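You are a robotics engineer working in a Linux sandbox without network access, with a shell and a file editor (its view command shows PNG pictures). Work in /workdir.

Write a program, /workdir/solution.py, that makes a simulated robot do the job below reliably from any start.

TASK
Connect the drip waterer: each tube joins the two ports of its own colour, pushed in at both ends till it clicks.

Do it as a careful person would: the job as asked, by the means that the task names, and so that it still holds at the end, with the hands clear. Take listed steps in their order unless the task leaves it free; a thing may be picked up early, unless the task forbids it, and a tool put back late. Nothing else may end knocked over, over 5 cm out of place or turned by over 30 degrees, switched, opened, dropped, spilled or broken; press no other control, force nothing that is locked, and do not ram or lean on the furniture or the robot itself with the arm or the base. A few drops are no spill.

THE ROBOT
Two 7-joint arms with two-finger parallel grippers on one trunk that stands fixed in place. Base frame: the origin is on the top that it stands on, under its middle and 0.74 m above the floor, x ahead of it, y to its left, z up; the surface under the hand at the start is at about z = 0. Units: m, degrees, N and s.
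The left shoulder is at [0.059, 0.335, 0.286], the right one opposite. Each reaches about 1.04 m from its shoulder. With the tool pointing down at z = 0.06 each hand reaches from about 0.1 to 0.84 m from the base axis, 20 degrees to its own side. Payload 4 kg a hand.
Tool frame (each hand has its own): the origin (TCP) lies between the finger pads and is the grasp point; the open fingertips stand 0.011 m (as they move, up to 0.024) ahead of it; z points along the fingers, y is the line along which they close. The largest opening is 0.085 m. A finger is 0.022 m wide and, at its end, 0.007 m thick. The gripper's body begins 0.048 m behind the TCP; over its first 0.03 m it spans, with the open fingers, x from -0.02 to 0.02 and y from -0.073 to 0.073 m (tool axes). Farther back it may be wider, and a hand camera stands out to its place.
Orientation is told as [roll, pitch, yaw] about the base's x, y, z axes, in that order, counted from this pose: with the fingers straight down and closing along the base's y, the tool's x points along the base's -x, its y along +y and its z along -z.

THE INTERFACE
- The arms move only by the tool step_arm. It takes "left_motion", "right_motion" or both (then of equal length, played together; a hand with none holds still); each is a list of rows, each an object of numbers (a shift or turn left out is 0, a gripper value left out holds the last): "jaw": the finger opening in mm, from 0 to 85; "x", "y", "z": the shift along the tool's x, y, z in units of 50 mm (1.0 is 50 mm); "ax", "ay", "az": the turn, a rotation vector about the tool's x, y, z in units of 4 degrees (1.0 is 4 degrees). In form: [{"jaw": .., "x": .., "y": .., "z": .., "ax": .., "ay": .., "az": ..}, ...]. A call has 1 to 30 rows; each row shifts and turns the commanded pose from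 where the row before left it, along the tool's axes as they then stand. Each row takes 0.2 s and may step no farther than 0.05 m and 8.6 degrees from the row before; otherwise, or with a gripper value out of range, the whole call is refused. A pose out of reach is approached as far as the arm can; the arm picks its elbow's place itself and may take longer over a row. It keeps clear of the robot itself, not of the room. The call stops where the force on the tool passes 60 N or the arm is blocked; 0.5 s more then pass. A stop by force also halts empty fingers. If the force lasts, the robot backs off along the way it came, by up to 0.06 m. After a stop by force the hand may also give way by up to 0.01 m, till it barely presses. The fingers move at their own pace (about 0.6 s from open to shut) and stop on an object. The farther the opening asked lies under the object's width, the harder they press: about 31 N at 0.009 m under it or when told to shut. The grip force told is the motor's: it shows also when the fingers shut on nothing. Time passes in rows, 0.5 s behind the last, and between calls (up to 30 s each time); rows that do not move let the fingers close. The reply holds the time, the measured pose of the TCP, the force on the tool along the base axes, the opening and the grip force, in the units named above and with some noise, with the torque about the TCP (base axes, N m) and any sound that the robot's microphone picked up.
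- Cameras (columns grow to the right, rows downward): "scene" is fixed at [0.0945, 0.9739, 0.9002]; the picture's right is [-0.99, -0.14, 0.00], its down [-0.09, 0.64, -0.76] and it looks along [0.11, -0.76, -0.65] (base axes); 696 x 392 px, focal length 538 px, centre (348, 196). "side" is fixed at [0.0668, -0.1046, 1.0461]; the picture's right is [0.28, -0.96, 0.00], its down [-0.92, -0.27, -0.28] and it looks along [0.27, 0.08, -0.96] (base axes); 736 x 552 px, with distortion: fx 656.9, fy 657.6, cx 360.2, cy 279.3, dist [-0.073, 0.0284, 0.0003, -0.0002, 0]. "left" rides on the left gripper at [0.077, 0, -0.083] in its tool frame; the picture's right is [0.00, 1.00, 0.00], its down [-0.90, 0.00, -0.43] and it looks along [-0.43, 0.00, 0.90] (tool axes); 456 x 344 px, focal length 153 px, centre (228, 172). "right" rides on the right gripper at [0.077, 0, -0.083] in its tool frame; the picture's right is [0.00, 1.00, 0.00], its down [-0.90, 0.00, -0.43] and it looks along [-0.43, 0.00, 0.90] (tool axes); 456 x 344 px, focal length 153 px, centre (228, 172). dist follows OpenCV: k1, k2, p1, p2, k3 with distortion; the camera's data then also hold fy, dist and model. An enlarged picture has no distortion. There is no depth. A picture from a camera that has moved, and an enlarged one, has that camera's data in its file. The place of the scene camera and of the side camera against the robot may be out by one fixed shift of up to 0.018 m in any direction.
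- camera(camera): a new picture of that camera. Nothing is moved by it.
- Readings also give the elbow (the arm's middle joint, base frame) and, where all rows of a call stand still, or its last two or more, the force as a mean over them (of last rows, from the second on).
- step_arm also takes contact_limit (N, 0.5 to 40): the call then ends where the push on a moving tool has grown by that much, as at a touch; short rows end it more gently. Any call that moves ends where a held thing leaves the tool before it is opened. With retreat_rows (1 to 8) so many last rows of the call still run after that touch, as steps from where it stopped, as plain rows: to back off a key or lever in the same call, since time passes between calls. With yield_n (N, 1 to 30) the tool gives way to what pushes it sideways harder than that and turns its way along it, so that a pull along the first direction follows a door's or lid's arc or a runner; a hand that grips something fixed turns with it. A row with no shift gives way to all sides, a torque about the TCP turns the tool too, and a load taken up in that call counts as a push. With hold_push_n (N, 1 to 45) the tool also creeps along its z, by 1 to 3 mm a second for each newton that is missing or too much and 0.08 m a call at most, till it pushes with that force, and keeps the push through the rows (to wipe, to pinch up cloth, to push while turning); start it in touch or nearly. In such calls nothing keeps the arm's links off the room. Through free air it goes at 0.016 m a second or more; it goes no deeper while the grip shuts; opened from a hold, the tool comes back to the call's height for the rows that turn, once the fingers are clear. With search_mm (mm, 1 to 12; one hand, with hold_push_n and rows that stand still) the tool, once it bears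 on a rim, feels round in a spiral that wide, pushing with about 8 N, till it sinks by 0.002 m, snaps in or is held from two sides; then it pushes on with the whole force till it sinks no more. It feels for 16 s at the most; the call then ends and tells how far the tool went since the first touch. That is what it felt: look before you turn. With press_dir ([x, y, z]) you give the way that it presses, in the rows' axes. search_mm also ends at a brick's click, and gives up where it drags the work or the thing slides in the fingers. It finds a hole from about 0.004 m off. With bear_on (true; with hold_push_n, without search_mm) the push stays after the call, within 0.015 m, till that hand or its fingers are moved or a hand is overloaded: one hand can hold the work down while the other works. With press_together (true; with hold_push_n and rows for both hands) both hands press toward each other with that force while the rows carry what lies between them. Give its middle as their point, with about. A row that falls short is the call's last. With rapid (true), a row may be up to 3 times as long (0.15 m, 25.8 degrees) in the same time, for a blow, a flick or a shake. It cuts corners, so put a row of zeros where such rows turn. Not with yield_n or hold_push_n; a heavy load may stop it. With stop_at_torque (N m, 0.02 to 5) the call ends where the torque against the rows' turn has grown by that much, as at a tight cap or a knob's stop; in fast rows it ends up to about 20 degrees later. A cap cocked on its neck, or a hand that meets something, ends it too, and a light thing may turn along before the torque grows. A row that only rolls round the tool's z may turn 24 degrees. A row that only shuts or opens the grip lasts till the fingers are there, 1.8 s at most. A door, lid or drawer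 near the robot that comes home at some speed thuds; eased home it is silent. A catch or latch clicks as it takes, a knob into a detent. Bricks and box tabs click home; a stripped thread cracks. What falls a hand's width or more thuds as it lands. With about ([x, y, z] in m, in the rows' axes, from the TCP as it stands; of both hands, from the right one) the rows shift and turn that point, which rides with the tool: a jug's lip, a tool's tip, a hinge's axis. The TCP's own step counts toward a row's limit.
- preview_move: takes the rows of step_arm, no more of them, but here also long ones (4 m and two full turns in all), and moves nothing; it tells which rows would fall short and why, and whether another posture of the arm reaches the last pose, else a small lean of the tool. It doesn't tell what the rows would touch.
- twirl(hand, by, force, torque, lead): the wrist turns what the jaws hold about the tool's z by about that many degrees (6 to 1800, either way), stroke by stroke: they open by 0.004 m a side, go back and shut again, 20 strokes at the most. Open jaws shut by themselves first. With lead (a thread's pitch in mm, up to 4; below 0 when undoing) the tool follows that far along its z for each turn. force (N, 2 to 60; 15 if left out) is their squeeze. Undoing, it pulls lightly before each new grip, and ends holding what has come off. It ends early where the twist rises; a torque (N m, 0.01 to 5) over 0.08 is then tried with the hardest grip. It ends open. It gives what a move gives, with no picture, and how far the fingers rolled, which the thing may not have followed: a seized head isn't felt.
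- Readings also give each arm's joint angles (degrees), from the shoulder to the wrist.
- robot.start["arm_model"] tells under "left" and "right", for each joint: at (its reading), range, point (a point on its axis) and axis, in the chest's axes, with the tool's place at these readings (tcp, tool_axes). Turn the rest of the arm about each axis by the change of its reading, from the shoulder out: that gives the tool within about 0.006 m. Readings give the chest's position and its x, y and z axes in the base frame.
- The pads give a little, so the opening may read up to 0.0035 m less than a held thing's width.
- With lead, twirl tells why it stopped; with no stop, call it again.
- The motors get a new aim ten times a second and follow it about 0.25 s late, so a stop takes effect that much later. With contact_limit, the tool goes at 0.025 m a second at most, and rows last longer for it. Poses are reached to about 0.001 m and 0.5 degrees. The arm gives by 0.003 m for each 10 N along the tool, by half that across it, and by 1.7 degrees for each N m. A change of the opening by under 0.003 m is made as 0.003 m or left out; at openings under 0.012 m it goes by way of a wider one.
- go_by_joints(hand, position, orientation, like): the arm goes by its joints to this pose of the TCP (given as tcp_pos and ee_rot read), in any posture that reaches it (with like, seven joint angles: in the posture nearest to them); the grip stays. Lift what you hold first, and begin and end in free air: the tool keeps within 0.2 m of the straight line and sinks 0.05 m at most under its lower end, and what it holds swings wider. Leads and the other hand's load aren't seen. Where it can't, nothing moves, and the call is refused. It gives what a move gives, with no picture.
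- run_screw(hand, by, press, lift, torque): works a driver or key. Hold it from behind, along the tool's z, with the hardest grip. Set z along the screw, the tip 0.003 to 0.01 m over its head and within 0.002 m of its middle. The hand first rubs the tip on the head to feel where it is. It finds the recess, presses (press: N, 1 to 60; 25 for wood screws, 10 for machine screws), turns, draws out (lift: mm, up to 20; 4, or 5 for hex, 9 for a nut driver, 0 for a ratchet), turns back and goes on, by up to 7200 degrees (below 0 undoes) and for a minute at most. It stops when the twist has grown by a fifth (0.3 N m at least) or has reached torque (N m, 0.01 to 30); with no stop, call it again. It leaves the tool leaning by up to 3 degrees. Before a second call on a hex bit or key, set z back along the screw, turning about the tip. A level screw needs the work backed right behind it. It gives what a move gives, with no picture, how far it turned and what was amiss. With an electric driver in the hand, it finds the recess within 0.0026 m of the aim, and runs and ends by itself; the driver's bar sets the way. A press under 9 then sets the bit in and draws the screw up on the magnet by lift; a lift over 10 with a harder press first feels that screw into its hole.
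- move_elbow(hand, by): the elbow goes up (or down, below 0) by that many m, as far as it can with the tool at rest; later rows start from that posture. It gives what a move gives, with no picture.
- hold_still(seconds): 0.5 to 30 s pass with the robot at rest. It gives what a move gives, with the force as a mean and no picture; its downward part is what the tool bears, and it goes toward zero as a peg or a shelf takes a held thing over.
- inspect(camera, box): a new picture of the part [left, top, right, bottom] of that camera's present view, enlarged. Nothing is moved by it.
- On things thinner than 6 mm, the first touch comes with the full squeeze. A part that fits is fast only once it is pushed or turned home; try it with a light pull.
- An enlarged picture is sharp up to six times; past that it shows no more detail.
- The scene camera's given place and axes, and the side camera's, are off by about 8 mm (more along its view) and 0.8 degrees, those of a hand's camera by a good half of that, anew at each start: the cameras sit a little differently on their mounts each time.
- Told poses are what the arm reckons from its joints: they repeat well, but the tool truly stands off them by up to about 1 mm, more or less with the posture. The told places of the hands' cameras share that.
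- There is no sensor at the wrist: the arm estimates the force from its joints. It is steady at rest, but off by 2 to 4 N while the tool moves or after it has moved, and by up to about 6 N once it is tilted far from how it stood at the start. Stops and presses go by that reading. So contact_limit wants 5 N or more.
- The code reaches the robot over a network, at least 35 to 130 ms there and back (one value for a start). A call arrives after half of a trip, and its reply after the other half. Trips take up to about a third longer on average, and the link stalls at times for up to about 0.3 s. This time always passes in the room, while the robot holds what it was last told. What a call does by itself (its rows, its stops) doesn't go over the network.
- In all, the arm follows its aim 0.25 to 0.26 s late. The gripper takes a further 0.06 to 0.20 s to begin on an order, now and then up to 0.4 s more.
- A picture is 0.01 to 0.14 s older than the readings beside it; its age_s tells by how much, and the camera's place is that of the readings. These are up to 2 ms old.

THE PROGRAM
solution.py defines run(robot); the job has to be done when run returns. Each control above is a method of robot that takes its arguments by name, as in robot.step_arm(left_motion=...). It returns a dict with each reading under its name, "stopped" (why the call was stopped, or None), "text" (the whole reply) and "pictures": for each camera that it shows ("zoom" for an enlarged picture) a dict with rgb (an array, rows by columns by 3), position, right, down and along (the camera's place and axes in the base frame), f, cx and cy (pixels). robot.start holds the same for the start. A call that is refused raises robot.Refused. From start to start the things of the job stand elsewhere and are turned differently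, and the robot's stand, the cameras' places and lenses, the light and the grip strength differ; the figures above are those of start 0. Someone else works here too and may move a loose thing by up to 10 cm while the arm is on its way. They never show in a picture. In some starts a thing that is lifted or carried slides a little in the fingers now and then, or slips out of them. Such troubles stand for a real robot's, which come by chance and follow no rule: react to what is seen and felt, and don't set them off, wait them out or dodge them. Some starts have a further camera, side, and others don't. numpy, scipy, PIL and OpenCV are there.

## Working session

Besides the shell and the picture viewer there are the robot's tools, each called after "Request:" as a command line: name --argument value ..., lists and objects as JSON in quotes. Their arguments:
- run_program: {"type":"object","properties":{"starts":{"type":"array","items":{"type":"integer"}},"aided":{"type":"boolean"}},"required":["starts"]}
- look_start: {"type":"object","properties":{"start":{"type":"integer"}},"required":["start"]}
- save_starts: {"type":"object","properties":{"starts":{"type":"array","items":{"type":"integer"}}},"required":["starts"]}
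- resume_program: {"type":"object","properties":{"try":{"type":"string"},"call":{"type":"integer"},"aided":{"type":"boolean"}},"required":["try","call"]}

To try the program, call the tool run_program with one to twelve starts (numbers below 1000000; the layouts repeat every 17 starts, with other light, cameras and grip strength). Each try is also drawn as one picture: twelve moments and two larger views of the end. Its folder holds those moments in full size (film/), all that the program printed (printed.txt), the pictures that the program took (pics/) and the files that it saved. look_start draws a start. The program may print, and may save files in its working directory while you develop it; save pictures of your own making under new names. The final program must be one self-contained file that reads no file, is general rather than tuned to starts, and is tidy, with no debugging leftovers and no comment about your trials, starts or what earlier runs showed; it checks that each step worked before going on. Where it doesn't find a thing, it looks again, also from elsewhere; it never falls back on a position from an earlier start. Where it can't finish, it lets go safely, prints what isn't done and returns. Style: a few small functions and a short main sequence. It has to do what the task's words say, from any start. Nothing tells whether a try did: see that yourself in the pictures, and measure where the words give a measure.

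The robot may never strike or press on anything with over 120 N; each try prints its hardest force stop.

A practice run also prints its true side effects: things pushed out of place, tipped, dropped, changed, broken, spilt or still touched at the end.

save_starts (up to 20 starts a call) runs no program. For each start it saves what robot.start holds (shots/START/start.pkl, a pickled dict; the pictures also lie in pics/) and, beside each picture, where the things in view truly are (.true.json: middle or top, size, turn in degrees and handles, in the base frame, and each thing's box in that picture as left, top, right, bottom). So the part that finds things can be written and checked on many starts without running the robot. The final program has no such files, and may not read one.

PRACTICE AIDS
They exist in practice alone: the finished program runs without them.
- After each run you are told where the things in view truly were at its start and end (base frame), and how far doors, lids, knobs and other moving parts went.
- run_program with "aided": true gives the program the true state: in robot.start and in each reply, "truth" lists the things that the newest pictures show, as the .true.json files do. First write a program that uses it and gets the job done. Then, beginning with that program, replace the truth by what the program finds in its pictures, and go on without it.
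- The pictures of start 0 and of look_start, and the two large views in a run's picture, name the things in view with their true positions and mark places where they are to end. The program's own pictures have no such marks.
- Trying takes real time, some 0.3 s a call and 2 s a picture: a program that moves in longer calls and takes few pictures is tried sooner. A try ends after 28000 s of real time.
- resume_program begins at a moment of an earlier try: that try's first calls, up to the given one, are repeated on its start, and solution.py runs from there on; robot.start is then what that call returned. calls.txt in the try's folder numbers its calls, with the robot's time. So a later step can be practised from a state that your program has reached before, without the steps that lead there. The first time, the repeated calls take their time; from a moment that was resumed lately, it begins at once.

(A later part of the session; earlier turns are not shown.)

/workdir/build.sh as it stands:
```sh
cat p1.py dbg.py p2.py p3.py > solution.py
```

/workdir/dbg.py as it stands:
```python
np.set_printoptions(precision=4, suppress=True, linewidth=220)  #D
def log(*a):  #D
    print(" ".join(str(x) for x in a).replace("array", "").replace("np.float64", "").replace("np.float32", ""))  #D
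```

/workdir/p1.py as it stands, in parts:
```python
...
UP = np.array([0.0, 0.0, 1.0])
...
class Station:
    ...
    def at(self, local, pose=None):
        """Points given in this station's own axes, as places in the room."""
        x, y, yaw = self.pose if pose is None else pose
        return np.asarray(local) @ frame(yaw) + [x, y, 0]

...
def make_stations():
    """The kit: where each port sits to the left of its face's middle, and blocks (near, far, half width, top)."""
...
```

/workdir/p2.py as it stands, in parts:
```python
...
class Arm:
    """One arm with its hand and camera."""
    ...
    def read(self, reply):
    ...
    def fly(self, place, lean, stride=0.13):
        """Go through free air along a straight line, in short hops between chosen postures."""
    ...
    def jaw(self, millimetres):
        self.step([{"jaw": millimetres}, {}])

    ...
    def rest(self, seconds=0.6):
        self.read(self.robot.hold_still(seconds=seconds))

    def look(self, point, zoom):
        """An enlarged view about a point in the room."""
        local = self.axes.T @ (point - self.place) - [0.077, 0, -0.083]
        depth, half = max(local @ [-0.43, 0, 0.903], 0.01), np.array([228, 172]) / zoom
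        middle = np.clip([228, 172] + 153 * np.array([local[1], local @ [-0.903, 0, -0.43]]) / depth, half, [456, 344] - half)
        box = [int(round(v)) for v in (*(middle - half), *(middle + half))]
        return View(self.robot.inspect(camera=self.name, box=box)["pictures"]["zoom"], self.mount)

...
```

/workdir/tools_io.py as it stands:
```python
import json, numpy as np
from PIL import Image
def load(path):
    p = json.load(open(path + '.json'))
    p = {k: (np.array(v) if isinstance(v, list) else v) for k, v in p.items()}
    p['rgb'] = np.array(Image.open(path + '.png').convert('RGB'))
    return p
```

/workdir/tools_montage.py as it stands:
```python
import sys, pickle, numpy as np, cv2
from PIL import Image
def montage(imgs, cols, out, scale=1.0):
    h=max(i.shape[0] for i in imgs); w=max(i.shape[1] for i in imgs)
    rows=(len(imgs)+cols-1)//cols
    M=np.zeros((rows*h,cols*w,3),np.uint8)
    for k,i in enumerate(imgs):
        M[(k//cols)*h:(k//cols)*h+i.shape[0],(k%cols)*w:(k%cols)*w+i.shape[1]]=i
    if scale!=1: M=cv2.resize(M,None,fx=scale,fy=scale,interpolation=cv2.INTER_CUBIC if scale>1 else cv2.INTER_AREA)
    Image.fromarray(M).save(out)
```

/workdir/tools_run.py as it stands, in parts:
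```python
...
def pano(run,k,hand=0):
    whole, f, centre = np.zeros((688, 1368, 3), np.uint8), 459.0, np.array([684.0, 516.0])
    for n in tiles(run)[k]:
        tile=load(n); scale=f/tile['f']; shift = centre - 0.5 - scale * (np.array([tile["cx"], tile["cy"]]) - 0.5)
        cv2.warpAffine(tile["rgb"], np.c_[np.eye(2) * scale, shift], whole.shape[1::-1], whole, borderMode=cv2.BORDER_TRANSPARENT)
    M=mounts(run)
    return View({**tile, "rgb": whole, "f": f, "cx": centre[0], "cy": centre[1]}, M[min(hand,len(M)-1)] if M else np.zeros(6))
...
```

```bash
cd /workdir && sed -n 1,330p p3.py
```

```text
# ---------------------------------------------------------------- the job

LOOKOUTS = [(0.28, 0.0, 0.38), (0.42, 0.14, 0.38), (0.42, -0.14, 0.38)]
# The work area has a wall on its right, and low things stand about on its left.
WORK_HALF_WIDTH, CLUTTER_HEIGHT = 0.462, 0.09
TRAVEL_HEIGHT, CARRY_HEIGHT, STAND_OFF = 0.21, 0.105, 0.026
COUPLER_JAW, TUBE_JAW, RIM_JAW = 22, 13, 24
TILTS, MOST_TILT = (10, 16, 22, 28), 30

Plan = namedtuple("Plan", "cost lean")
NO_PLAN = Plan(np.inf, None)


def cheapest(plans):
    return min(plans, key=lambda plan: plan.cost, default=NO_PLAN)


class Table:
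    """What is known of the things on the table, and what a hand can do among them."""

    def __init__(self, arms):
        self.arms, self.stations = arms, make_stations()
        self.pump = self.stations[0]
        self.view, self.ends, self.awkward = None, [], []

    def open_ports(self, colours=HUES):
        return [(station, colour) for colour in colours for station in self.stations if colour in station.open_ports()]

    def partner(self, station, colour):
        return next(other for other in self.stations if colour in other.ports and other is not station)

    def hands_for(self, station, colour):
        """Both arms, the better first: the left one serves the left one of a tube's ports, which leaves the tube in a plain bow."""
        on_left, swap = station.pose[1] > self.partner(station, colour).pose[1], station.failures[colour] % 4 >= 2
        return self.arms if on_left != swap else self.arms[::-1]

    def urgency(self, colour):
        """Sorts the tubes: troublesome ones last, half-done ones first, then those that the others would be plugged in over."""
        ports = self.open_ports([colour])
        lane = np.mean([end.centre[0] for end in self.ends if end.colour == colour] or 0)
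        return sum(station.failures[colour] for station, _ in ports) // 3, len(ports), min(self.pump.pose[0] - lane, 0.09)

    def tasks(self, colour, arm):
        """The loose ends of a tube, each with the station that it belongs in; first the one that suits this arm."""
        stations = sorted((s for s, _ in self.open_ports([colour])), key=lambda s: s.pose[1])
        ends = sorted((e for e in self.ends if e.colour == colour), key=lambda e: e.centre[1] + 0.1 * heading(e.yaw)[1])
        if len(ends) == 1 and ends[0].yaw > 0:
            stations = stations[-1:]
        return sorted(zip(ends, stations), key=lambda task: self.hands_for(task[1], colour)[0] is not arm)

    def gap(self, points, skip=None):
        """The least distance from points to the stations and to the sides of the work area."""
        left = np.maximum(WORK_HALF_WIDTH - points[:, 1], points[:, 2] - CLUTTER_HEIGHT).min()
        return min([left, WORK_HALF_WIDTH + points[:, 1].min()] + [s.gap(points) for s in self.stations if s is not skip])

    def trouble(self, arm, places, lean, skip=None):
        """How awkward these places are for a hand at this lean: 0 is at ease, over 1 will not do."""
        axes = attitude(*lean)
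        tight = (0.02 - min(self.gap(HAND @ axes.T + place, skip) for place in places)) / 0.016
        shoulder = self.arms[arm is self.arms[0]].shoulder
        tight = max(0, tight, (0.27 - np.linalg.norm(places[0] - 0.31 * axes[:, 2] - shoulder)) / 0.05)
        return tight if tight > 1 else max([tight] + [arm.posture(place, lean)[1] for place in places])

    def easiest(self, arm, options, skip=None):
        """The best plan among (penalty, places, lean) options."""
        best = NO_PLAN
        for penalty, places, lean in sorted(options, key=lambda option: option[0]):
            if penalty < best.cost and (trouble := self.trouble(arm, places, lean, skip)) <= 1:
                best = cheapest([best, Plan(penalty + trouble, lean)])
        return best

    def plan_push(self, arm, station, colour, tilt):
        """How a hand at this tilt can bring a coupler up to a port and push it home."""
        yaw, options = station.pose[2], []
        seat = station.port(colour) - (COUPLER_HALF + 0.002) * heading(yaw)
        if tilt < station.least_tilt or self.gap(seat - np.outer([0.03, 0.045, 0.06], heading(yaw)), station) < 0.008:
            return NO_PLAN
        for roll in (0, 8, -8, 16, -16, 24, -24):
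            place = seat - 0.022 * attitude(yaw, tilt, roll)[:, 2]
            options.append((abs(roll) / 50, [place, place - STAND_OFF * heading(yaw)], (yaw, tilt, roll)))
        return self.easiest(arm, options, station)

    def plan_grip(self, arm, point, yaw, tilts, rolls, jaw):
        leans = [(arm.natural(yaw), tilt, roll) for tilt in tilts for roll in rolls]
        return self.easiest(arm, [(abs(lean[1] - tilts[0]) / 40 + abs(lean[2]) / 20, [grip_place(point, lean, jaw)], lean) for lean in leans])

    def push_costs(self, arm, station, colour):
        """The tilts at which a hand can serve a port, with what each costs."""
        costs = {tilt: self.plan_push(arm, station, colour, tilt).cost + abs(tilt - 16) / 60 for tilt in TILTS}
        return {tilt: cost for tilt, cost in costs.items() if cost < np.inf}

    def plan_pick(self, arm, end, push_costs):
        """How a hand can take a coupler so that it can then plug it in, without turning the long way round."""
        if abs(arm.natural(end.yaw)) > 200:
            return NO_PLAN
        leans = [(arm.natural(end.yaw), tilt, roll) for tilt in push_costs for roll in (0, 8, -8)]
        return self.easiest(arm, [(push_costs[lean[1]] + abs(lean[2]) / 20, [grip_place(end.centre, lean, COUPLER_JAW)], lean) for lean in leans])

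    def is_free(self, point, yaw, colour, radius, jaw):
        """Whether the fingers have room on both sides of a coupler or tube here, and have not failed here before."""
        return (all(np.linalg.norm(point - spot) > 0.008 for spot in self.awkward)
                and not crowded(self.view, other_tubes(self.view, colour), point, yaw, radius, jaw))

    def plan_shift(self, end, station):
        """A way to move an end by its coupler or by the tube behind it: (arm, point, lean, radius, rest), or None."""
        tail = end.centre * [1, 1, 0] + TUBE_RADIUS * UP - 0.025 * heading(end.yaw)
        holds = [(end.centre, end.yaw, COUPLER_RADIUS, COUPLER_JAW)]
        holds += [(*along, TUBE_RADIUS, TUBE_JAW) for along in itertools.islice(trace(self.view, end.colour, tail, end.yaw), 25)]
        for point, yaw, radius, jaw in holds:
            if self.is_free(point, yaw, end.colour, radius, jaw):
                tilts, rolls = ((10, 0, 20, -10), (0, 8, -8)) if radius == COUPLER_RADIUS else ((0, 10, -10), (0,))
                plans = [(arm, self.plan_grip(arm, point, yaw + turn, tilts, rolls, jaw)) for arm in self.arms for turn in (0, 180)]
                for arm, (_, lean) in sorted(plans, key=lambda plan: plan[1].cost + 3 * max(0, -plan[0].side * point[1]))[:2]:
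                    if lean and (rest := self.resting_place(arm, grip_place(point, lean, jaw), lean, end, station)):
                        return arm, point, lean, radius, rest
        return None

    def resting_place(self, arm, place, lean, end, station):
        """Where a hand that holds an end from this place and lean can lay it down so that it is easy to take: (place, lean), or None."""
        others, partner = other_tubes(self.view, end.colour), self.partner(station, end.colour)
        anchor = partner.port(end.colour)
        tether = np.linalg.norm([end.centre - anchor, station.port(end.colour) - anchor], axis=1).max() if end.colour in partner.joined else 1
        patch, options = lattice(np.arange(-0.07, 0.04, 0.003), np.arange(-0.03, 0.031, 0.003), [0]), []
        for centre in lattice(np.arange(0.24, 0.41, 0.02), np.arange(-0.3, 0.31, 0.02), [COUPLER_RADIUS]):
            distance = np.linalg.norm((centre - end.centre)[:2])
            if 0.03 < distance < 0.3 and np.linalg.norm(centre - anchor) < tether and self.gap(centre[None]) > 0.06:
                for turn in range(-90, 91, 30):
                    crowding = self.view.sample(others, centre + patch @ frame(end.yaw + turn)).mean()
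                    options.append((distance + abs(turn) / 900 + abs(centre[0] - 0.34) / 2 + abs(centre[1]) / 4 + 3 * crowding, turn, centre))
        takers = ((taker, self.push_costs(taker, station, end.colour)) for taker in self.hands_for(station, end.colour))
        taker, costs = next((pair for pair in takers if pair[1]), (arm, {16: 0}))
        for _, turn, centre in sorted(options, key=lambda option: option[0])[:200]:
            level = (lean[0] + turn, np.clip(lean[1], -10, 28), 0)
            spot = grip_place((centre + (place - end.centre) @ frame(turn)) * [1, 1, 0], level, COUPLER_JAW) + 0.002 * UP
            if (self.trouble(arm, [spot], level) < 0.9
                    and self.plan_pick(taker, End(end.colour, centre, end.yaw + turn), costs).cost < min(costs.values()) + 0.9):
                log("   rest at", centre[:2], round(end.yaw + turn), round(_, 2))  #D
                return spot, level
        return None

    def is_hemmed_in(self, station):
        return not all(any(self.plan_push(arm, station, colour, tilt).lean for arm in self.hands_for(station, colour) for tilt in TILTS)
                       for colour in station.open_ports())

    def roomier_poses(self, planter):
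        """For each small turn of a planter, the place within a little way of its home that leaves a hand most room at its ports."""
        def merit(pose):
            hands = [(HAND - [0, 0, 0.022]) @ attitude(pose[2], 12, roll).T for roll in (0, -12 * outward)]
            room = min(max(self.gap(hand + planter.port(colour, pose) - back * heading(pose[2]), planter) for hand in hands)
                       for colour in planter.open_ports() for back in (0.02, 0.046))
            return min(room, 0.025) - np.linalg.norm(planter.at([0.065, 0, 0], pose) - middle) / 10

        def is_clear(pose):
            return (planter.at(outline, pose)[:, 0].max() < farthest
                    and all(self.gap(planter.at(outline, p), planter) > 0.003 for p in np.linspace(planter.pose, pose, 6)[1:]))

        outline = np.array([p for p in lattice(np.linspace(0, 0.13, 14), np.linspace(-0.08, 0.08, 17), [0.03]) if p[0] in (0, 0.13) or abs(p[1]) == 0.08])
        farthest = max(s.at(lattice(*zip(*s.boxes()[0])))[:, 0].max() for s in self.stations) + 0.016
        outward, middle = np.sign(planter.pose[1]), planter.at([0.065, 0, 0], planter.home)
        for yaw in planter.home[2] - outward * np.arange(0, 25, 4):
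            poses = [np.r_[(middle + way * heading(outward * bearing) - 0.065 * heading(yaw))[:2], yaw]
                     for way in (0.02, 0.03, 0.042) for bearing in range(70, 141, 10)]
            yield from sorted(filter(is_clear, poses), key=merit)[-1:]

    def service_cost(self, station, pose):
        """What the most awkward open port of a station would cost the hand that serves it, were the station at this pose."""
        now, station.pose = station.pose, pose
        cost = max(min(self.plan_push(arm, station, colour, tilt).cost + 0.6 * rank for rank, arm in enumerate(self.hands_for(station, colour)) for tilt in TILTS[::2])
                   for colour in station.open_ports())
        station.pose = now
        return cost

    def plan_nudge(self, planter):
        """How a hand can slide a planter by its outer rim to where its ports can be served: (arm, start, goal), or None."""
        arm = self.arms[int(planter.pose[1] < 0)]
        rim = [0.045, arm.side * RIM_OFFSET, SOIL_HEIGHT]
        options = [(self.service_cost(planter, pose) + abs(pose[2] - planter.pose[2]) / 100, pose) for pose in self.roomier_poses(planter)]
        log("   nudge options", [(round(p[2]), round(c, 2)) for c, p in options])  #D
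        for cost, pose in sorted(options, key=lambda option: option[0]):
            for tilt, turn in (0, 0), (0, 180), (5, 0), (-5, 180):
                leans = [(arm.natural(p[2] + turn), tilt, 0) for p in (planter.pose, pose)]
                way = [(grip_place(planter.at(rim, p), lean, RIM_JAW, SOIL_HEIGHT), lean) for p, lean in zip((planter.pose, pose), leans)]
                if cost < np.inf and all(self.trouble(arm, [place], lean, planter) <= 1 for place, lean in way):
                    log("   nudge from", planter.pose, "to", pose, np.round(leans[0]))  #D
                    self.goal = pose  #D
                    return arm, *way
        return None


class Job:
    """The steps that change the table. One arm works while the other is parked."""

    def __init__(self, robot):
        self.arm = Arm(robot, "left")
        self.table = Table([self.arm, Arm(robot, "right")])

    # Looking

    def use(self, arm):
        if arm is not self.arm:
            self.arm.park()
        self.arm = arm
        if not arm.calibrated:
            self.calibrate(arm)

    def overlook(self, lookout):
        self.arm.fly(lookout, [0, 12, 0], 0.2)
        self.arm.rest()
        return self.arm.panorama()

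    def find_pump(self):
        self.table.arms[1].park()
        for lookout in LOOKOUTS:
            pose, colours = locate(self.overlook(lookout), self.table.pump)
            if len(colours) >= 3:
                self.table.pump.pose = pose
                return
        raise Setback("the pump was not found")

    def calibrate(self, arm):
        """Measure how the camera sits on the hand, from the pump's rings and from the fingers themselves."""
        pump, views = self.table.pump, []
        middle = pump.at([0, 0, PORT_HEIGHT])
        arm.fly(middle + [-0.16, 0, 0.22], [0, 15, 0], 0.2)
        arm.jaw(15)
        tips = arm.place + arm.axes @ [0.011, 0, 0.012]
        fingers = arm.look(tips, 6)
        arm.jaw(85)
        for yaw, tilt, back, up in (0, 15, 0.12, 0.14), (-30, 15, 0.11, 0.11), (0, 0, 0.07, 0.12), (30, 15, 0.11, 0.11), (0, 35, 0.08, 0.07):
            yaw += pump.pose[2]
            arm.fly(middle - back * heading(yaw) + up * UP, [yaw, tilt, 0])
            arm.rest(0.8)
            views.append(arm.look(middle, 2.4))
        arm.fly(middle + [-0.12, 0, 0.2], [0, 15, 0])
        arm.mount, pump.pose = fit_mount(views, pump, (fingers, tips, mirror_column(fingers, tips)))
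        arm.calibrated = True

    def survey(self):
        """Find the open ports and the loose couplers, looking from further places while any is missing."""
        table, seen, found = self.table, set(), []
        for lookout in LOOKOUTS:
            view = self.overlook(lookout)
            if lookout is LOOKOUTS[0]:
                table.view = view
            for station in table.stations:
                pose, colours = locate(view, station)
                if colours and station not in seen:
                    seen.add(station)
                    station.update(pose, colours)
                if station.pose is not None:
                    view.blank(station)
            found += [fit for colour in HUES if table.open_ports([colour]) for fit in spot_couplers(view, colour)]
            if self.keep_ends(found, 0.72) and all(station in seen for station, _ in table.open_ports()):
                return
        log("   weak survey", [s.name for s in seen], [(e.colour, e.centre[:2], round(e.yaw), round(m, 2)) for e, m in found if 0.5 < m < 0.75])  #D
        self.keep_ends(found, 0.55)
        if any(station.pose is None for station in table.stations):
            raise Setback("a planter or the canister was not found")

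    def keep_ends(self, found, least):
        """Take the best matches as the loose ends, one for each open port; tells whether there are enough."""
        ends = self.table.ends = []
        for end, match in sorted(found, key=lambda fit: -fit[1]):
            known = [other for other in ends if other.colour == end.colour]
            if (match > least and len(known) < len(self.table.open_ports([end.colour]))
                    and all(np.linalg.norm(other.centre - end.centre) > 0.02 for other in known)):
                ends.append(end)
        return len(ends) == len(self.table.open_ports())

    # Handling

    def hover(self, arm, place, lean):
        self.use(arm)
        arm.fly(place * [1, 1, 0] + TRAVEL_HEIGHT * UP, lean, 0.2)
        arm.jaw(40)
        arm.fly(place + 0.065 * UP, lean)
        arm.rest()

    def pick(self, arm, end, lean):
        """Take a coupler from the table; returns how it sits in the fingers."""
        self.table.awkward.append(end.centre)
        self.hover(arm, grip_place(end.centre, lean, COUPLER_JAW), lean)
        near, match = fit_coupler(arm.look(end.centre, 5), end.colour, end.centre)
        turn = (near.yaw - end.yaw + 180) % 360 - 180
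        log("   close", (near.centre - end.centre)[:2] * 1000, round(turn, 1), round(match, 2))  #D
        if match < 0.75 or abs(turn) > 20 or np.linalg.norm(near.centre - end.centre) > 0.012:
            raise Setback("the coupler does not lie as it seemed to")
        lean = (lean[0] + turn, *lean[1:])
        back = 0.002 * np.sign(heading(lean[0]) @ heading(near.yaw)) * heading(near.yaw)
        arm.grip(grip_place(near.centre - back, lean, COUPLER_JAW), lean, COUPLER_JAW, 2 * COUPLER_RADIUS)
        self.table.awkward.pop()
        return Hold(arm.axes.T @ (near.centre - arm.place) * [1, 0, 1], lean[1])

    def pick_tube(self, arm, colour, point, lean):
        self.table.awkward.append(point)
        self.hover(arm, grip_place(point, lean, TUBE_JAW), lean)
        point = centre_on_tube(arm.look(point, 5), colour, point, lean[0])
        arm.grip(grip_place(point, lean, TUBE_JAW), lean, TUBE_JAW, 2 * TUBE_RADIUS)

    def check_hold(self, arm, hold):
        hold, match = sight_hold(arm.look(arm.place + arm.axes @ hold.offset, 6), arm.place, arm.axes, hold)
        if match < 0.4:
            raise Setback("the coupler is not seen in the fingers")
        return hold

    def carry(self, arm, place, lean):
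        """Lift what the hand holds and bring it to carrying height over a place, round the stations."""
        width = arm.opening
        if arm.glide(arm.place * [1, 1, 0] + CARRY_HEIGHT * UP, contact_limit=15)["stopped"]:
            raise Setback("the tube is caught or has slipped out")
        start, goal = np.r_[arm.place, arm.lean], np.r_[place[:2], CARRY_HEIGHT, lean]

        def margin(route):
            poses = np.vstack([np.linspace(a, b, 8) for a, b in zip(route, route[1:])])[2:-2]
            return min(0.02, min(self.table.gap(pose[:3] + HAND @ attitude(*pose[3:]).T) for pose in poses))

        routes = [[start, goal]] + [[start, start + (goal - start) * share + [-back, 0, up, 0, 0, 0], goal]
                                    for back, up, share in itertools.product((0.04, 0.08, 0.12), (0, 0.05), (0.5, 0.8, 0.2))]
        route = max(routes, key=margin)
        if margin(route) < 0.02 or len(route) > 2: log("   route", len(route), round(margin(route), 3))  #D
        for pose in route[1:]:
            arm.fly(pose[:3], pose[3:], 0.1)
            if arm.opening < width - 0.002:
                raise Setback("it slipped out of the fingers")

    def line_up(self, arm, hold, station, colour):
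        """Bring the held coupler, level, to a little way before its port; returns how it then sits in the fingers."""
        for move in range(3):
```

```bash
cd /workdir && sed -n 331,800p p3.py
```

```text
            tilt = np.clip(hold.tilt, station.least_tilt, MOST_TILT)
            lean = self.table.plan_push(arm, station, colour, tilt).lean
            if lean is None or abs(tilt - hold.tilt) > 4:
                raise Setback("the coupler sits askew in the fingers")
            place = station.port(colour) - (STAND_OFF + COUPLER_HALF) * heading(lean[0]) - attitude(*lean) @ hold.offset
            if move == 0:
                self.carry(arm, place, lean)
            if arm.glide(place - 0.001 * UP, lean, contact_limit=10)["stopped"]:
                raise Setback("the hand was stopped in front of the port")
            arm.rest()
            before, hold = hold, self.check_hold(arm, hold)
            if abs(hold.tilt - before.tilt) < 4:
                return hold
        raise Setback("the coupler keeps turning in the fingers")

    def plug(self, arm, hold, station, colour):
        """Push the held coupler into its port till it clicks, and try it with a light pull."""
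        hold = self.line_up(arm, hold, station, colour)
        lean, ahead, clicks = arm.lean, heading(arm.lean[0]), arm.clicks
        port = sight_socket(arm.look(station.port(colour), 6), colour, station.port(colour), lean[0], lean[2])
        if port is None:
            raise Setback(f"the {colour} port is not where it was")
        seat = port - COUPLER_HALF * ahead - attitude(*lean) @ hold.offset
        arm.glide(seat - (STEM_LENGTH + 0.005) * ahead, lean)
        arm.rest(0.5)
        arm.glide(seat - (STEM_LENGTH + 0.002) * ahead, lean)
        for push in (18, 26):
            if arm.clicks == clicks:
                reply = arm.step([{}] * 3, hold_push_n=push, search_mm=5, press_dir=(arm.axes.T @ ahead).tolist())
                log("   pushed", np.round(frame(lean[0]) @ (arm.place - seat) * 1000, 1), arm.force, reply.get("heard"), str(reply["stopped"])[28:70], arm.joints.round())  #D
                if arm.opening < 0.01:
                    raise Setback(f"the {colour} coupler slipped out of the fingers")
        home = arm.place
        arm.glide(home - 0.003 * ahead)
        log("   pulled", round((home - arm.place) @ ahead * 1000, 1), round(arm.force @ ahead, 1))  #D
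        if arm.clicks == clicks or (home - arm.place) @ ahead > 0.0015:
            arm.look(arm.place + arm.axes @ hold.offset, 6)  #D
            arm.glide(seat - STAND_OFF * ahead, pace=0.002, contact_limit=12)
            raise Setback(f"the {colour} coupler did not click home")
        station.joined.add(colour)

    def lay_down(self, arm, place, lean):
        self.carry(arm, place, lean)
        arm.glide(place, lean, contact_limit=8)

    def let_go(self):
        """Open the fingers a little and lift the hand clear."""
        arm = self.arm
        if arm.place[2] < TRAVEL_HEIGHT - 0.02:
            arm.jaw(max(COUPLER_JAW, arm.opening * 1000 + 6))
            arm.glide(arm.place - 0.02 * arm.axes[:, 2])
            arm.glide(arm.place + 0.045 * UP)
            arm.fly(arm.place * [1, 1, 0] + TRAVEL_HEIGHT * UP, arm.lean)

    # Whole steps

    def connect(self, arm, end, station, lean):
        log("connect", end.colour, end.centre[:2], "to", station.name, arm.name, np.round(lean))  #D
        hold = self.pick(arm, end, lean)
        origin = arm.place, arm.lean
        try:
            hold = self.check_hold(arm, hold)
            self.plug(arm, hold, station, end.colour)
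        except Setback as setback:
            log("   trouble:", setback)  #D
            station.failures[end.colour] += 1
            if arm.opening > 0.01:
                held = End(end.colour, arm.place + arm.axes @ hold.offset, arm.lean[0])
                self.lay_down(arm, *self.table.resting_place(arm, arm.place, arm.lean, held, station) or origin)
            raise

    def shift(self, end, station, arm, point, lean, radius, rest):
        """Move an end that can't be plugged in from where it lies."""
        log("shift", end.colour, end.centre[:2], round(end.yaw), arm.name, point[:2], np.round(lean), radius)  #D
        station.failures[end.colour] += 0.5
        if radius == COUPLER_RADIUS:
            self.pick(arm, end, lean)
        else:
            self.pick_tube(arm, end.colour, point, lean)
        self.lay_down(arm, *rest)

    def nudge(self, planter, arm, start, goal):
        """Take a planter by its outer rim and slide it a little way; the second move makes up for how far the arm gave."""
        planter.failures["nudge"] += 1
        self.hover(arm, *start)
        arm.grip(*start, RIM_JAW, RIM_WIDTH)
        planter.handled = True
        for _ in range(2):
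            if arm.glide(*goal, pace=0.003)["stopped"]:
                raise Setback(f"the {planter.name} did not come along")
            arm.rest()
            log("   slid", (arm.place - goal[0]) * 1000, arm.force, arm.opening)  #D

    def advance(self):
        """Do the next thing that brings the job nearer its end; tells whether there was any."""
        table = self.table
        for planter in table.stations[2:]:
            if planter.failures["nudge"] < 3 and table.is_hemmed_in(planter) and (way := table.plan_nudge(planter)):
                self.nudge(planter, *way)
                return True
        return any(self.work_on(colour) for colour in sorted(HUES, key=table.urgency))

    def work_on(self, colour):
        """Plug in an end of this tube, or else move one to where it can be taken; tells whether either could be tried."""
        table = self.table
        tasks = table.tasks(colour, self.arm)
        for choice, (end, station) in itertools.product((0, 1), tasks):
            arm = table.hands_for(station, colour)[choice]
            if table.is_free(end.centre, end.yaw, colour, COUPLER_RADIUS, COUPLER_JAW):
                if lean := table.plan_pick(arm, end, table.push_costs(arm, station, colour)).lean:
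                    self.connect(arm, end, station, lean)
                    return True
            log("   no plan for", end.colour, end.centre[:2], round(end.yaw), station.name, arm.name)  #D
        for end, station in tasks:
            if way := table.plan_shift(end, station):
                self.shift(end, station, *way)
                return True
        return False


def attempt(step):
    """Run a step and give its result; where it goes wrong, say why."""
    try:
        return step()
    except Setback as setback:
        print("Setback:", setback)


def run(robot):
    job, idle = Job(robot), 0
    table = job.table
    for _ in range(40):
        try:
            job.let_go()
            if table.pump.pose is None:
                job.find_pump()
            job.use(job.arm)
            job.survey()
            if not table.open_ports() or idle > 2:
                break
            idle = 0 if job.advance() else idle + 1
            if idle:
                table.awkward.clear()
        except (Setback, robot.Refused) as setback:
            print("Setback:", setback)
    attempt(job.let_go)
    attempt(job.arm.park)
    print(" " * 3100)  #D
    print("open:", [(s.name, c) for s, c in job.table.open_ports()])
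```

```bash
cd /workdir && ls; ls runs 2>/dev/null | tail -30; cat lg.sh; cat mont.py; cat tools_run.py
```

```text
build.sh
core.py
core2.py
dbg.py
lg.sh
lib0.py
main_t.py
mont.py
p1.py
p2.py
p3.py
pics
runs
shots
solution.py
start0
t_16.py
t_a.py
t_cal.py
t_col.py
t_cont.py
t_crowd.py
t_dim.py
t_hold.py
t_hold2.py
t_hop.py
t_lay.py
t_map.py
t_pano.py
t_plan.py
t_reach.py
t_relay.py
t_ring.py
t_sur.py
t_top.py
tmp
tools_geo.py
tools_io.py
tools_kin.py
tools_montage.py
tools_run.py
008_start9
009_start0
009_start1
009_start10
010_start1
010_start16
010_start7
011_start16
011_start7
011_start8
012_start7
013_start19
013_start20
013_start21
013_start22
013_start24
013_start33
014_start24
015_start34
015_start36
015_start37
015_start40
015_start41
015_start43
015_start44
015_start45
015_start46
015_start47
015_start48
015_start49
# compact log of a run: lg.sh <dir> [all]
if [ -z "$2" ]; then grep -v '^ *$' runs/$1/printed.txt | grep -v '^   \(close\|grip\|hold\|socket\|pulled\|mount\)' | grep -v 'pushed.*snap' | cut -c1-230; else grep -v '^ *$' runs/$1/printed.txt | cut -c1-200; fi
import sys, glob
from tools_montage import *
d, cols, scale = sys.argv[1], int(sys.argv[2]), float(sys.argv[3])
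L=[]
for n in sys.argv[4:]:
    f=[g for g in sorted(glob.glob(f'{d}/pics/{int(n):03d}_*.png'))][0]
    i=np.array(Image.open(f).convert('RGB')); cv2.putText(i,n,(5,20),0,0.6,(255,255,0),2); L.append(i)
montage(L,cols,'tmp/a.png',scale)
import sys,re,glob,json
exec(open('/workdir/solution.py').read())
from tools_io import load
def tiles(run):
    F=[f[:-5] for f in sorted(glob.glob(run+'/pics/*_zoom.json'),key=lambda f:int(f.split('/')[-1].split('_')[0]))]
    J=[json.load(open(f+'.json')) for f in F]
    K=[f for f,j in zip(F,J) if j['position'][2]>0.4]
    return [K[i:i+6] for i in range(0,len(K),6)]
def mounts(run):
    return [np.array(m.split()[:6],float) for m in re.findall(r'mount \[(.*?)\]',open(run+'/printed.txt').read())]
def pano(run,k,hand=0):
    whole, f, centre = np.zeros((688, 1368, 3), np.uint8), 459.0, np.array([684.0, 516.0])
    for n in tiles(run)[k]:
        tile=load(n); scale=f/tile['f']; shift = centre - 0.5 - scale * (np.array([tile["cx"], tile["cy"]]) - 0.5)
        cv2.warpAffine(tile["rgb"], np.c_[np.eye(2) * scale, shift], whole.shape[1::-1], whole, borderMode=cv2.BORDER_TRANSPARENT)
    M=mounts(run)
    return View({**tile, "rgb": whole, "f": f, "cx": centre[0], "cy": centre[1]}, M[min(hand,len(M)-1)] if M else np.zeros(6))
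def top(view,res=0.0015,z=0.005):
    g=lattice(np.arange(0.68,0.08,-res),np.arange(0.48,-0.48,-res),[z]); n=len(np.arange(0.68,0.08,-res))
    return view.sample(view.rgb,g).reshape(n,-1,3).astype(np.uint8)
if __name__=='__main__':
    run=sys.argv[1]; T=tiles(run); ks=[int(k) for k in sys.argv[3:]] or range(len(T)); cols=int(sys.argv[2]); L=[]
    for k in ks:
        im=top(pano(run,k),0.96*cols/1280).copy(); im=(255*(im/255)**0.75).astype(np.uint8); cv2.putText(im,f"{k%len(T)}:{T[k][0].split('/')[-1][:-5]}",(3,16),0,0.5,(255,255,0),1); L.append(im)
    while len(L)%cols: L.append(L[0]*0)
    cv2.imwrite('/workdir/tmp/a.png',np.vstack([np.hstack(L[i:i+cols]) for i in range(0,len(L),cols)])[...,::-1])
```

```bash
cd /workdir && sh lg.sh 015_start36 | head -60; grep -n "" runs/015_start36/calls.txt | sed -n 55,90p | cut -c1-160
```

```text
   canister at [ 0.4927  0.1575 -6.7048] was None 
   left planter at [0.474  0.316  3.1858] was None 
   right planter at [  0.5667  -0.2324 -13.0864] was None 
   nudge options [(-13, (0.48)), (-9, (0.54)), (-5, (0.62)), (-1, (0.62)), (3, (0.64)), (7, (0.7)), (11, (0.75))]
   nudge from [  0.5667  -0.2324 -13.0864] to [  0.5457  -0.2688 -13.0864] [-193.    0.    0.]
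     > stopped in row 3 (right hand): the force on the tool changed by as much as was asked; the commanded pose now lies on the row's line, as far along as the tool got None [ 0.5929 -0.314   0.1225] [-5.  -0.4  5.3] 124.5
   down [-0.4018  2.1218 30.1   ] [-4.7  0.1  6.2]
Setback: the fingers met something on their way down
   nudge options [(-13, (0.48)), (-9, (0.54)), (-5, (0.62)), (-1, (0.62)), (3, (0.64)), (7, (0.7)), (11, (0.75))]
   nudge from [  0.5667  -0.2324 -13.0864] to [  0.5457  -0.2688 -13.0864] [-193.    0.    0.]
     > stopped in row 3 (right hand): the force on the tool changed by as much as was asked; the commanded pose now lies on the row's line, as far along as the tool got None [ 0.5914 -0.3165  0.1236] [-4.5  0.1  5.1] 174.2
   down [-1.8018 -0.1782 30.3   ] [-5.1  0.5  5.2]
Setback: the fingers met something on their way down
   nudge options [(-13, (0.48)), (-9, (0.54)), (-5, (0.62)), (-1, (0.62)), (3, (0.64)), (7, (0.7)), (11, (0.75))]
   nudge from [  0.5667  -0.2324 -13.0864] to [  0.5457  -0.2688 -13.0864] [-193.    0.    0.]
     > stopped in row 3 (right hand): the force on the tool changed by as much as was asked; the commanded pose now lies on the row's line, as far along as the tool got None [ 0.5926 -0.3157  0.1239] [-3.6  0.   4.6] 225.2
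   down [-0.7018  0.8218 30.6   ] [-5.   0.9  5.5]
Setback: the fingers met something on their way down
connect green [ 0.4584 -0.2292] to right planter right [-86.  10.   8.]
   no plan for green [0.4333 0.039 ] 85 pump left
   no plan for green [0.4333 0.039 ] 85 pump right
   rest at [ 0.32 -0.06] 85 0.18
shift green [0.4333 0.039 ] 85 right [ 0.4502 -0.1938] [-250.   10.    0.] 0.003
     > None pop [ 0.3952 -0.2518  0.104 ] [-0.9  1.8 -0.6] 336.5
   no plan for green [ 0.3919 -0.4234] -53 pump left
connect green [ 0.3919 -0.4234] to pump right [-53.  28.  -8.]
connect blue [ 0.4109 -0.2892] to pump right [-91.  16.   0.]
   no plan for blue [0.4    0.2328] 114 left planter left
   no plan for blue [0.4    0.2328] 114 left planter right
   rest at [0.34 0.14] 84 0.18
shift blue [0.4    0.2328] 114 right [0.4166 0.2023] [-51.  10.   0.] 0.003
   no plan for blue [0.3134 0.1723] 167 left planter left
   no plan for blue [0.3134 0.1723] 167 left planter right
   rest at [0.32 0.1 ] 107 0.19
shift blue [0.3134 0.1723] 167 left [0.3477 0.1655] [-8.  0.  0.] 0.003
     fly left [  0.331    0.0676   0.21   -67.5687   0.       0.    ] strain 1.38 [ -3.  32. -70. 106.  33.  66. 169.]
     > None thud [0.331  0.0676 0.21  ] [ 0.5 -2.4 -3. ] 567.6
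   right planter at [  0.5635  -0.2271 -13.4039] was [  0.5667  -0.2324 -13.0864] 
   no plan for blue [0.2898 0.135 ] -179 left planter left
   no plan for blue [0.2898 0.135 ] -179 left planter right
   rest at [0.32 0.12] -239 0.17
shift blue [0.2898 0.135 ] -179 left [0.3248 0.1355] [1. 0. 0.] 0.003
connect blue [0.3028 0.1242] to left planter left [188.  16.   0.]
connect white [0.379  0.3154] to canister left [88. 28.  0.]
   no plan for white [0.3733 0.0093] -57 pump right
   no plan for white [0.3733 0.0093] -57 pump left
   rest at [0.32 0.1 ] -117 0.21
shift white [0.3733 0.0093] -57 left [0.3313 0.0712] [118.   0.   0.] 0.003
   no plan for white [0.2775 0.0813] -104 pump right
   no plan for white [0.2775 0.0813] -104 pump left
   rest at [0.3  0.06] -104 0.07
shift white [0.2775 0.0813] -104 left [0.3224 0.1842] [36.  0.  0.] 0.003
   no plan for white [0.2636 0.0885] -112 pump right
   no plan for white [0.2636 0.0885] -112 pump left
   rest at [0.3  0.08] -112 0.08
shift white [0.2636 0.0885] -112 left [0.2849 0.1392] [63.  0.  0.] 0.003
connect white [0.2749 0.0755] to pump right [-105.   16.    0.]
   no plan for yellow [ 0.3781 -0.3701] -90 right planter right
   no plan for yellow [ 0.3678 -0.0624] 97 pump left
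   no plan for yellow [ 0.3781 -0.3701] -90 right planter left
55:55 81.3 s inspect
56:56 85.2 s go_by_joints
57:57 86.7 s hold_still
58:58 86.8 s inspect
59:59 89.7 s go_by_joints
60:60 91.1 s hold_still
61:61 91.2 s inspect
62:62 96.6 s go_by_joints
63:63 98.1 s hold_still
64:64 98.2 s inspect
65:65 101.1 s go_by_joints
66:66 103.8 s go_by_joints
67:67 107.6 s go_by_joints
68:68 110.0 s go_by_joints
69:69 112.5 s go_by_joints
70:70 115.2 s go_by_joints
71:71 117.0 s step_arm
72:72 118.3 s go_by_joints
73:73 119.5 s hold_still
74:74 120.9 s step_arm
75:75 122.2 s step_arm
76:76 123.3 s hold_still
77:77 124.5 s step_arm
78:78 125.7 s hold_still
79:79 127.6 s step_arm
80:80 128.7 s step_arm
81:81 130.4 s step_arm
82:82 131.4 s go_by_joints
83:83 134.1 s go_by_joints
84:84 136.5 s go_by_joints
85:85 138.9 s go_by_joints
86:86 141.3 s go_by_joints
87:87 142.5 s hold_still
88:88 142.7 s inspect
89:89 142.8 s inspect
90:90 142.9 s inspect
```

```bash
cd /workdir && cat p1.py dbg.py p2.py > solution.py && cat >> solution.py <<'EOF'

def run(robot):
    arm = Arm(robot, "right")
    arm.lean = np.array([-193., 0, 0])
    st = make_stations()[3]
    st.pose = np.array([0.5667, -0.2324, -13.0864])
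    mid = st.at([0.05, -0.04, 0.1])
    arm.jaw(85)
    arm.fly(arm.place*[1,1,0]+0.26*UP, arm.lean)
    arm.fly(st.at([0.02, -0.04, 0.26]), [-13, 0, 0])
    for loc, lean in ([-0.0, -0.04, 0.24], [-13, 0, 0]), ([-0.10, -0.04, 0.16], [-13, 30, 0]), ([-0.09, -0.10, 0.16], [10, 30, 0]):
        arm.fly(st.at(loc), lean)
        arm.rest()
        v = arm.look(mid, 2.5)
EOF
python -c "print(open('solution.py').read()[-300:])" >/dev/null; cat runs/015_start36/*.true.json 2>/dev/null | head -c 600; ls runs/015_start36 | head
```

```text
calls.txt
film
film.png
pics
printed.txt
solution.py
```

Request:
resume_program --try "015_start36" --call 73

```text
start 36: the program ran to its end; ended at 147 s after 15 calls; force stops 0; side effects: none; picture: runs/016_start36/film.png
truly, at the start (base frame, m): red tube middle [0.286, 0.124, 0.003]; red coupler middle [0.341, 0.398, 0.007], turned -13.0 degrees; red coupler middle [0.231, -0.15, 0.007], turned -13.0 degrees; blue tube middle [0.414, -0.04, 0.003]; blue coupler middle [0.418, 0.209, 0.007], turned -3.0 degrees; blue coupler middle [0.409, -0.29, 0.007], turned -3.0 degrees; green tube middle [0.443, -0.046, 0.004]; green coupler middle [0.43, 0.138, 0.007], turned 3.0 degrees; green coupler middle [0.457, -0.23, 0.007], turned 3.0 degrees; yellow tube middle [0.378, -0.216, 0.004]; yellow coupler middle [0.375, -0.061, 0.007], turned 0.0 degrees; yellow coupler middle [0.382, -0.37, 0.007], turned 0.0 degrees; white tube middle [0.383, 0.171, 0.004]; white coupler middle [0.379, 0.315, 0.007], turned 0.0 degrees; white coupler middle [0.386, 0.027, 0.007], turned 0.0 degrees; silver dragon planter middle [0.629, -0.247, 0.077], turned -103.0 degrees
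truly, at the end (base frame, m): red tube middle [0.286, 0.124, 0.003]; red coupler middle [0.341, 0.398, 0.007], turned -13.0 degrees; red coupler middle [0.231, -0.15, 0.007], turned -13.0 degrees; blue tube middle [0.414, -0.04, 0.003]; blue coupler middle [0.418, 0.209, 0.007], turned -3.0 degrees; blue coupler middle [0.409, -0.29, 0.007], turned -3.0 degrees; green tube middle [0.443, -0.046, 0.004]; green coupler middle [0.43, 0.138, 0.007], turned 3.0 degrees; green coupler middle [0.457, -0.23, 0.007], turned 3.0 degrees; yellow tube middle [0.378, -0.216, 0.004]; yellow coupler middle [0.375, -0.061, 0.007], turned 0.0 degrees; yellow coupler middle [0.382, -0.37, 0.007], turned 0.0 degrees; white tube middle [0.383, 0.171, 0.004]; white coupler middle [0.379, 0.315, 0.007], turned 0.0 degrees; white coupler middle [0.386, 0.027, 0.007], turned 0.0 degrees; silver dragon planter middle [0.629, -0.247, 0.077], turned -103.0 degrees
     fly right [ 0.4564 -0.3094  0.16   10.     30.      0.    ] strain 8.89 [-29.  16. -41. 136.  81.  15. 103.]
```

```bash
cd /workdir && ls runs/016_start36/pics | grep png; python mont.py runs/016_start36 3 1.0 $(ls runs/016_start36/pics | grep zoom.png | cut -d_ -f1 | tail -3)
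```

```text
102_zoom.png
106_zoom.png
109_zoom.png
```

View /workdir/tmp/a.png

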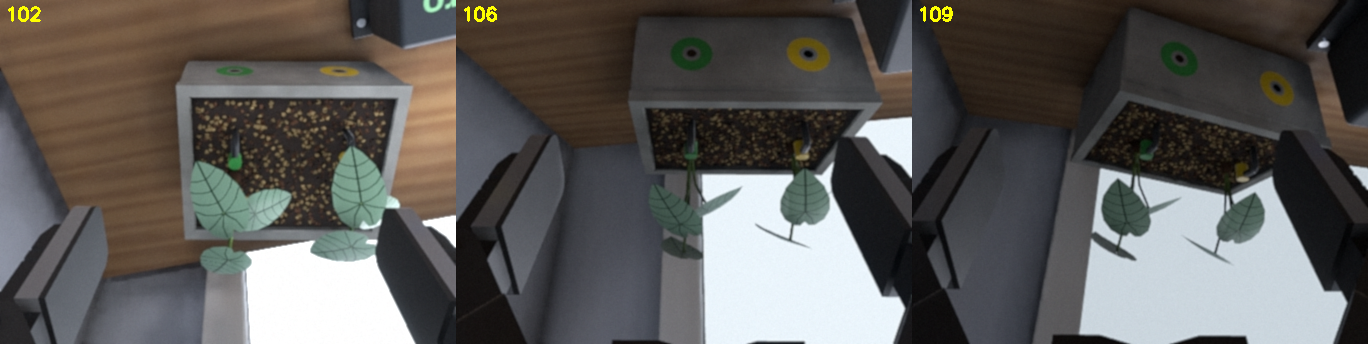

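```bash
cd /workdir && sh build.sh && cat t_plan.py && cat > t_pl.py <<'EOF'
import sys
from tools_run import *
L=[]
for run in sys.argv[1:]:
    v=pano('runs/'+run,0)
    L.append(v.rgb[330:688, 200:1168])
im=np.vstack(L); im=(255*(im/255)**0.75).astype(np.uint8)
cv2.imwrite('tmp/a.png',im[...,::-1])
EOF
python t_pl.py 015_start36 015_start41 013_start33
```

```text
import pickle, time, sys, glob
exec(open('solution.py').read())
def data(s): return pickle.load(open((glob.glob(f'runs/008_start{s}/data.pkl')+glob.glob(f'runs/007_start{s}/data.pkl'))[0],'rb'))
res=pickle.load(open('tmp/sur.pkl','rb'))
class Rb: pass
if __name__=='__main__': log=lambda *a:0
def job(s):
    rb=Rb(); rb.start=pickle.load(open(f'shots/{s}/start.pkl','rb'))
    J=Job(rb).table; J.view=View(data(s)['left','pano'],res[s][0])
    for st,p in zip(J.stations,res[s][1]): st.pose=st.home=p; J.view.blank(st)
    J.ends=[End(*e) for e in res[s][2]]
    return J
if __name__=='__main__':
  for s in map(int,sys.argv[1:]):
    J=job(s); t0=time.time(); out=[]
    for st in J.stations[2:]:
        if J.is_hemmed_in(st):
            if J.plan_nudge(st): st.pose=J.goal
    for e,st in [t for c in sorted(HUES,key=J.urgency) for t in J.tasks(c,J.arms[0])]:
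        a=J.hands_for(st,e.colour)[0]; p=J.plan_pick(a,e,J.push_costs(a,st,e.colour))
        free=J.is_free(e.centre,e.yaw,e.colour,COUPLER_RADIUS,COUPLER_JAW)
        if p.lean and free: out.append(f"{e.colour[0]}{a.name[0].upper()} {p.lean[1]}/{p.lean[2]}/{J.plan_push(a,st,e.colour,p.lean[1]).lean[2]} {p.cost:.1f}")
        else:
            why='crowd' if not free else 'PORT' if not any(J.plan_push(a,st,e.colour,t).lean for t in (10,16,22,28)) else 'reach'
            w=J.plan_shift(e,st)
            out.append(f"{e.colour[0]}{a.name[0].upper()} {why} "+(f"[{w[0].name[0]} {np.round(w[2])} d={np.linalg.norm(w[1]-e.centre):.2f}]" if w else "NOWAY"))
    print(s,' | '.join(out),round(time.time()-t0,1))
```

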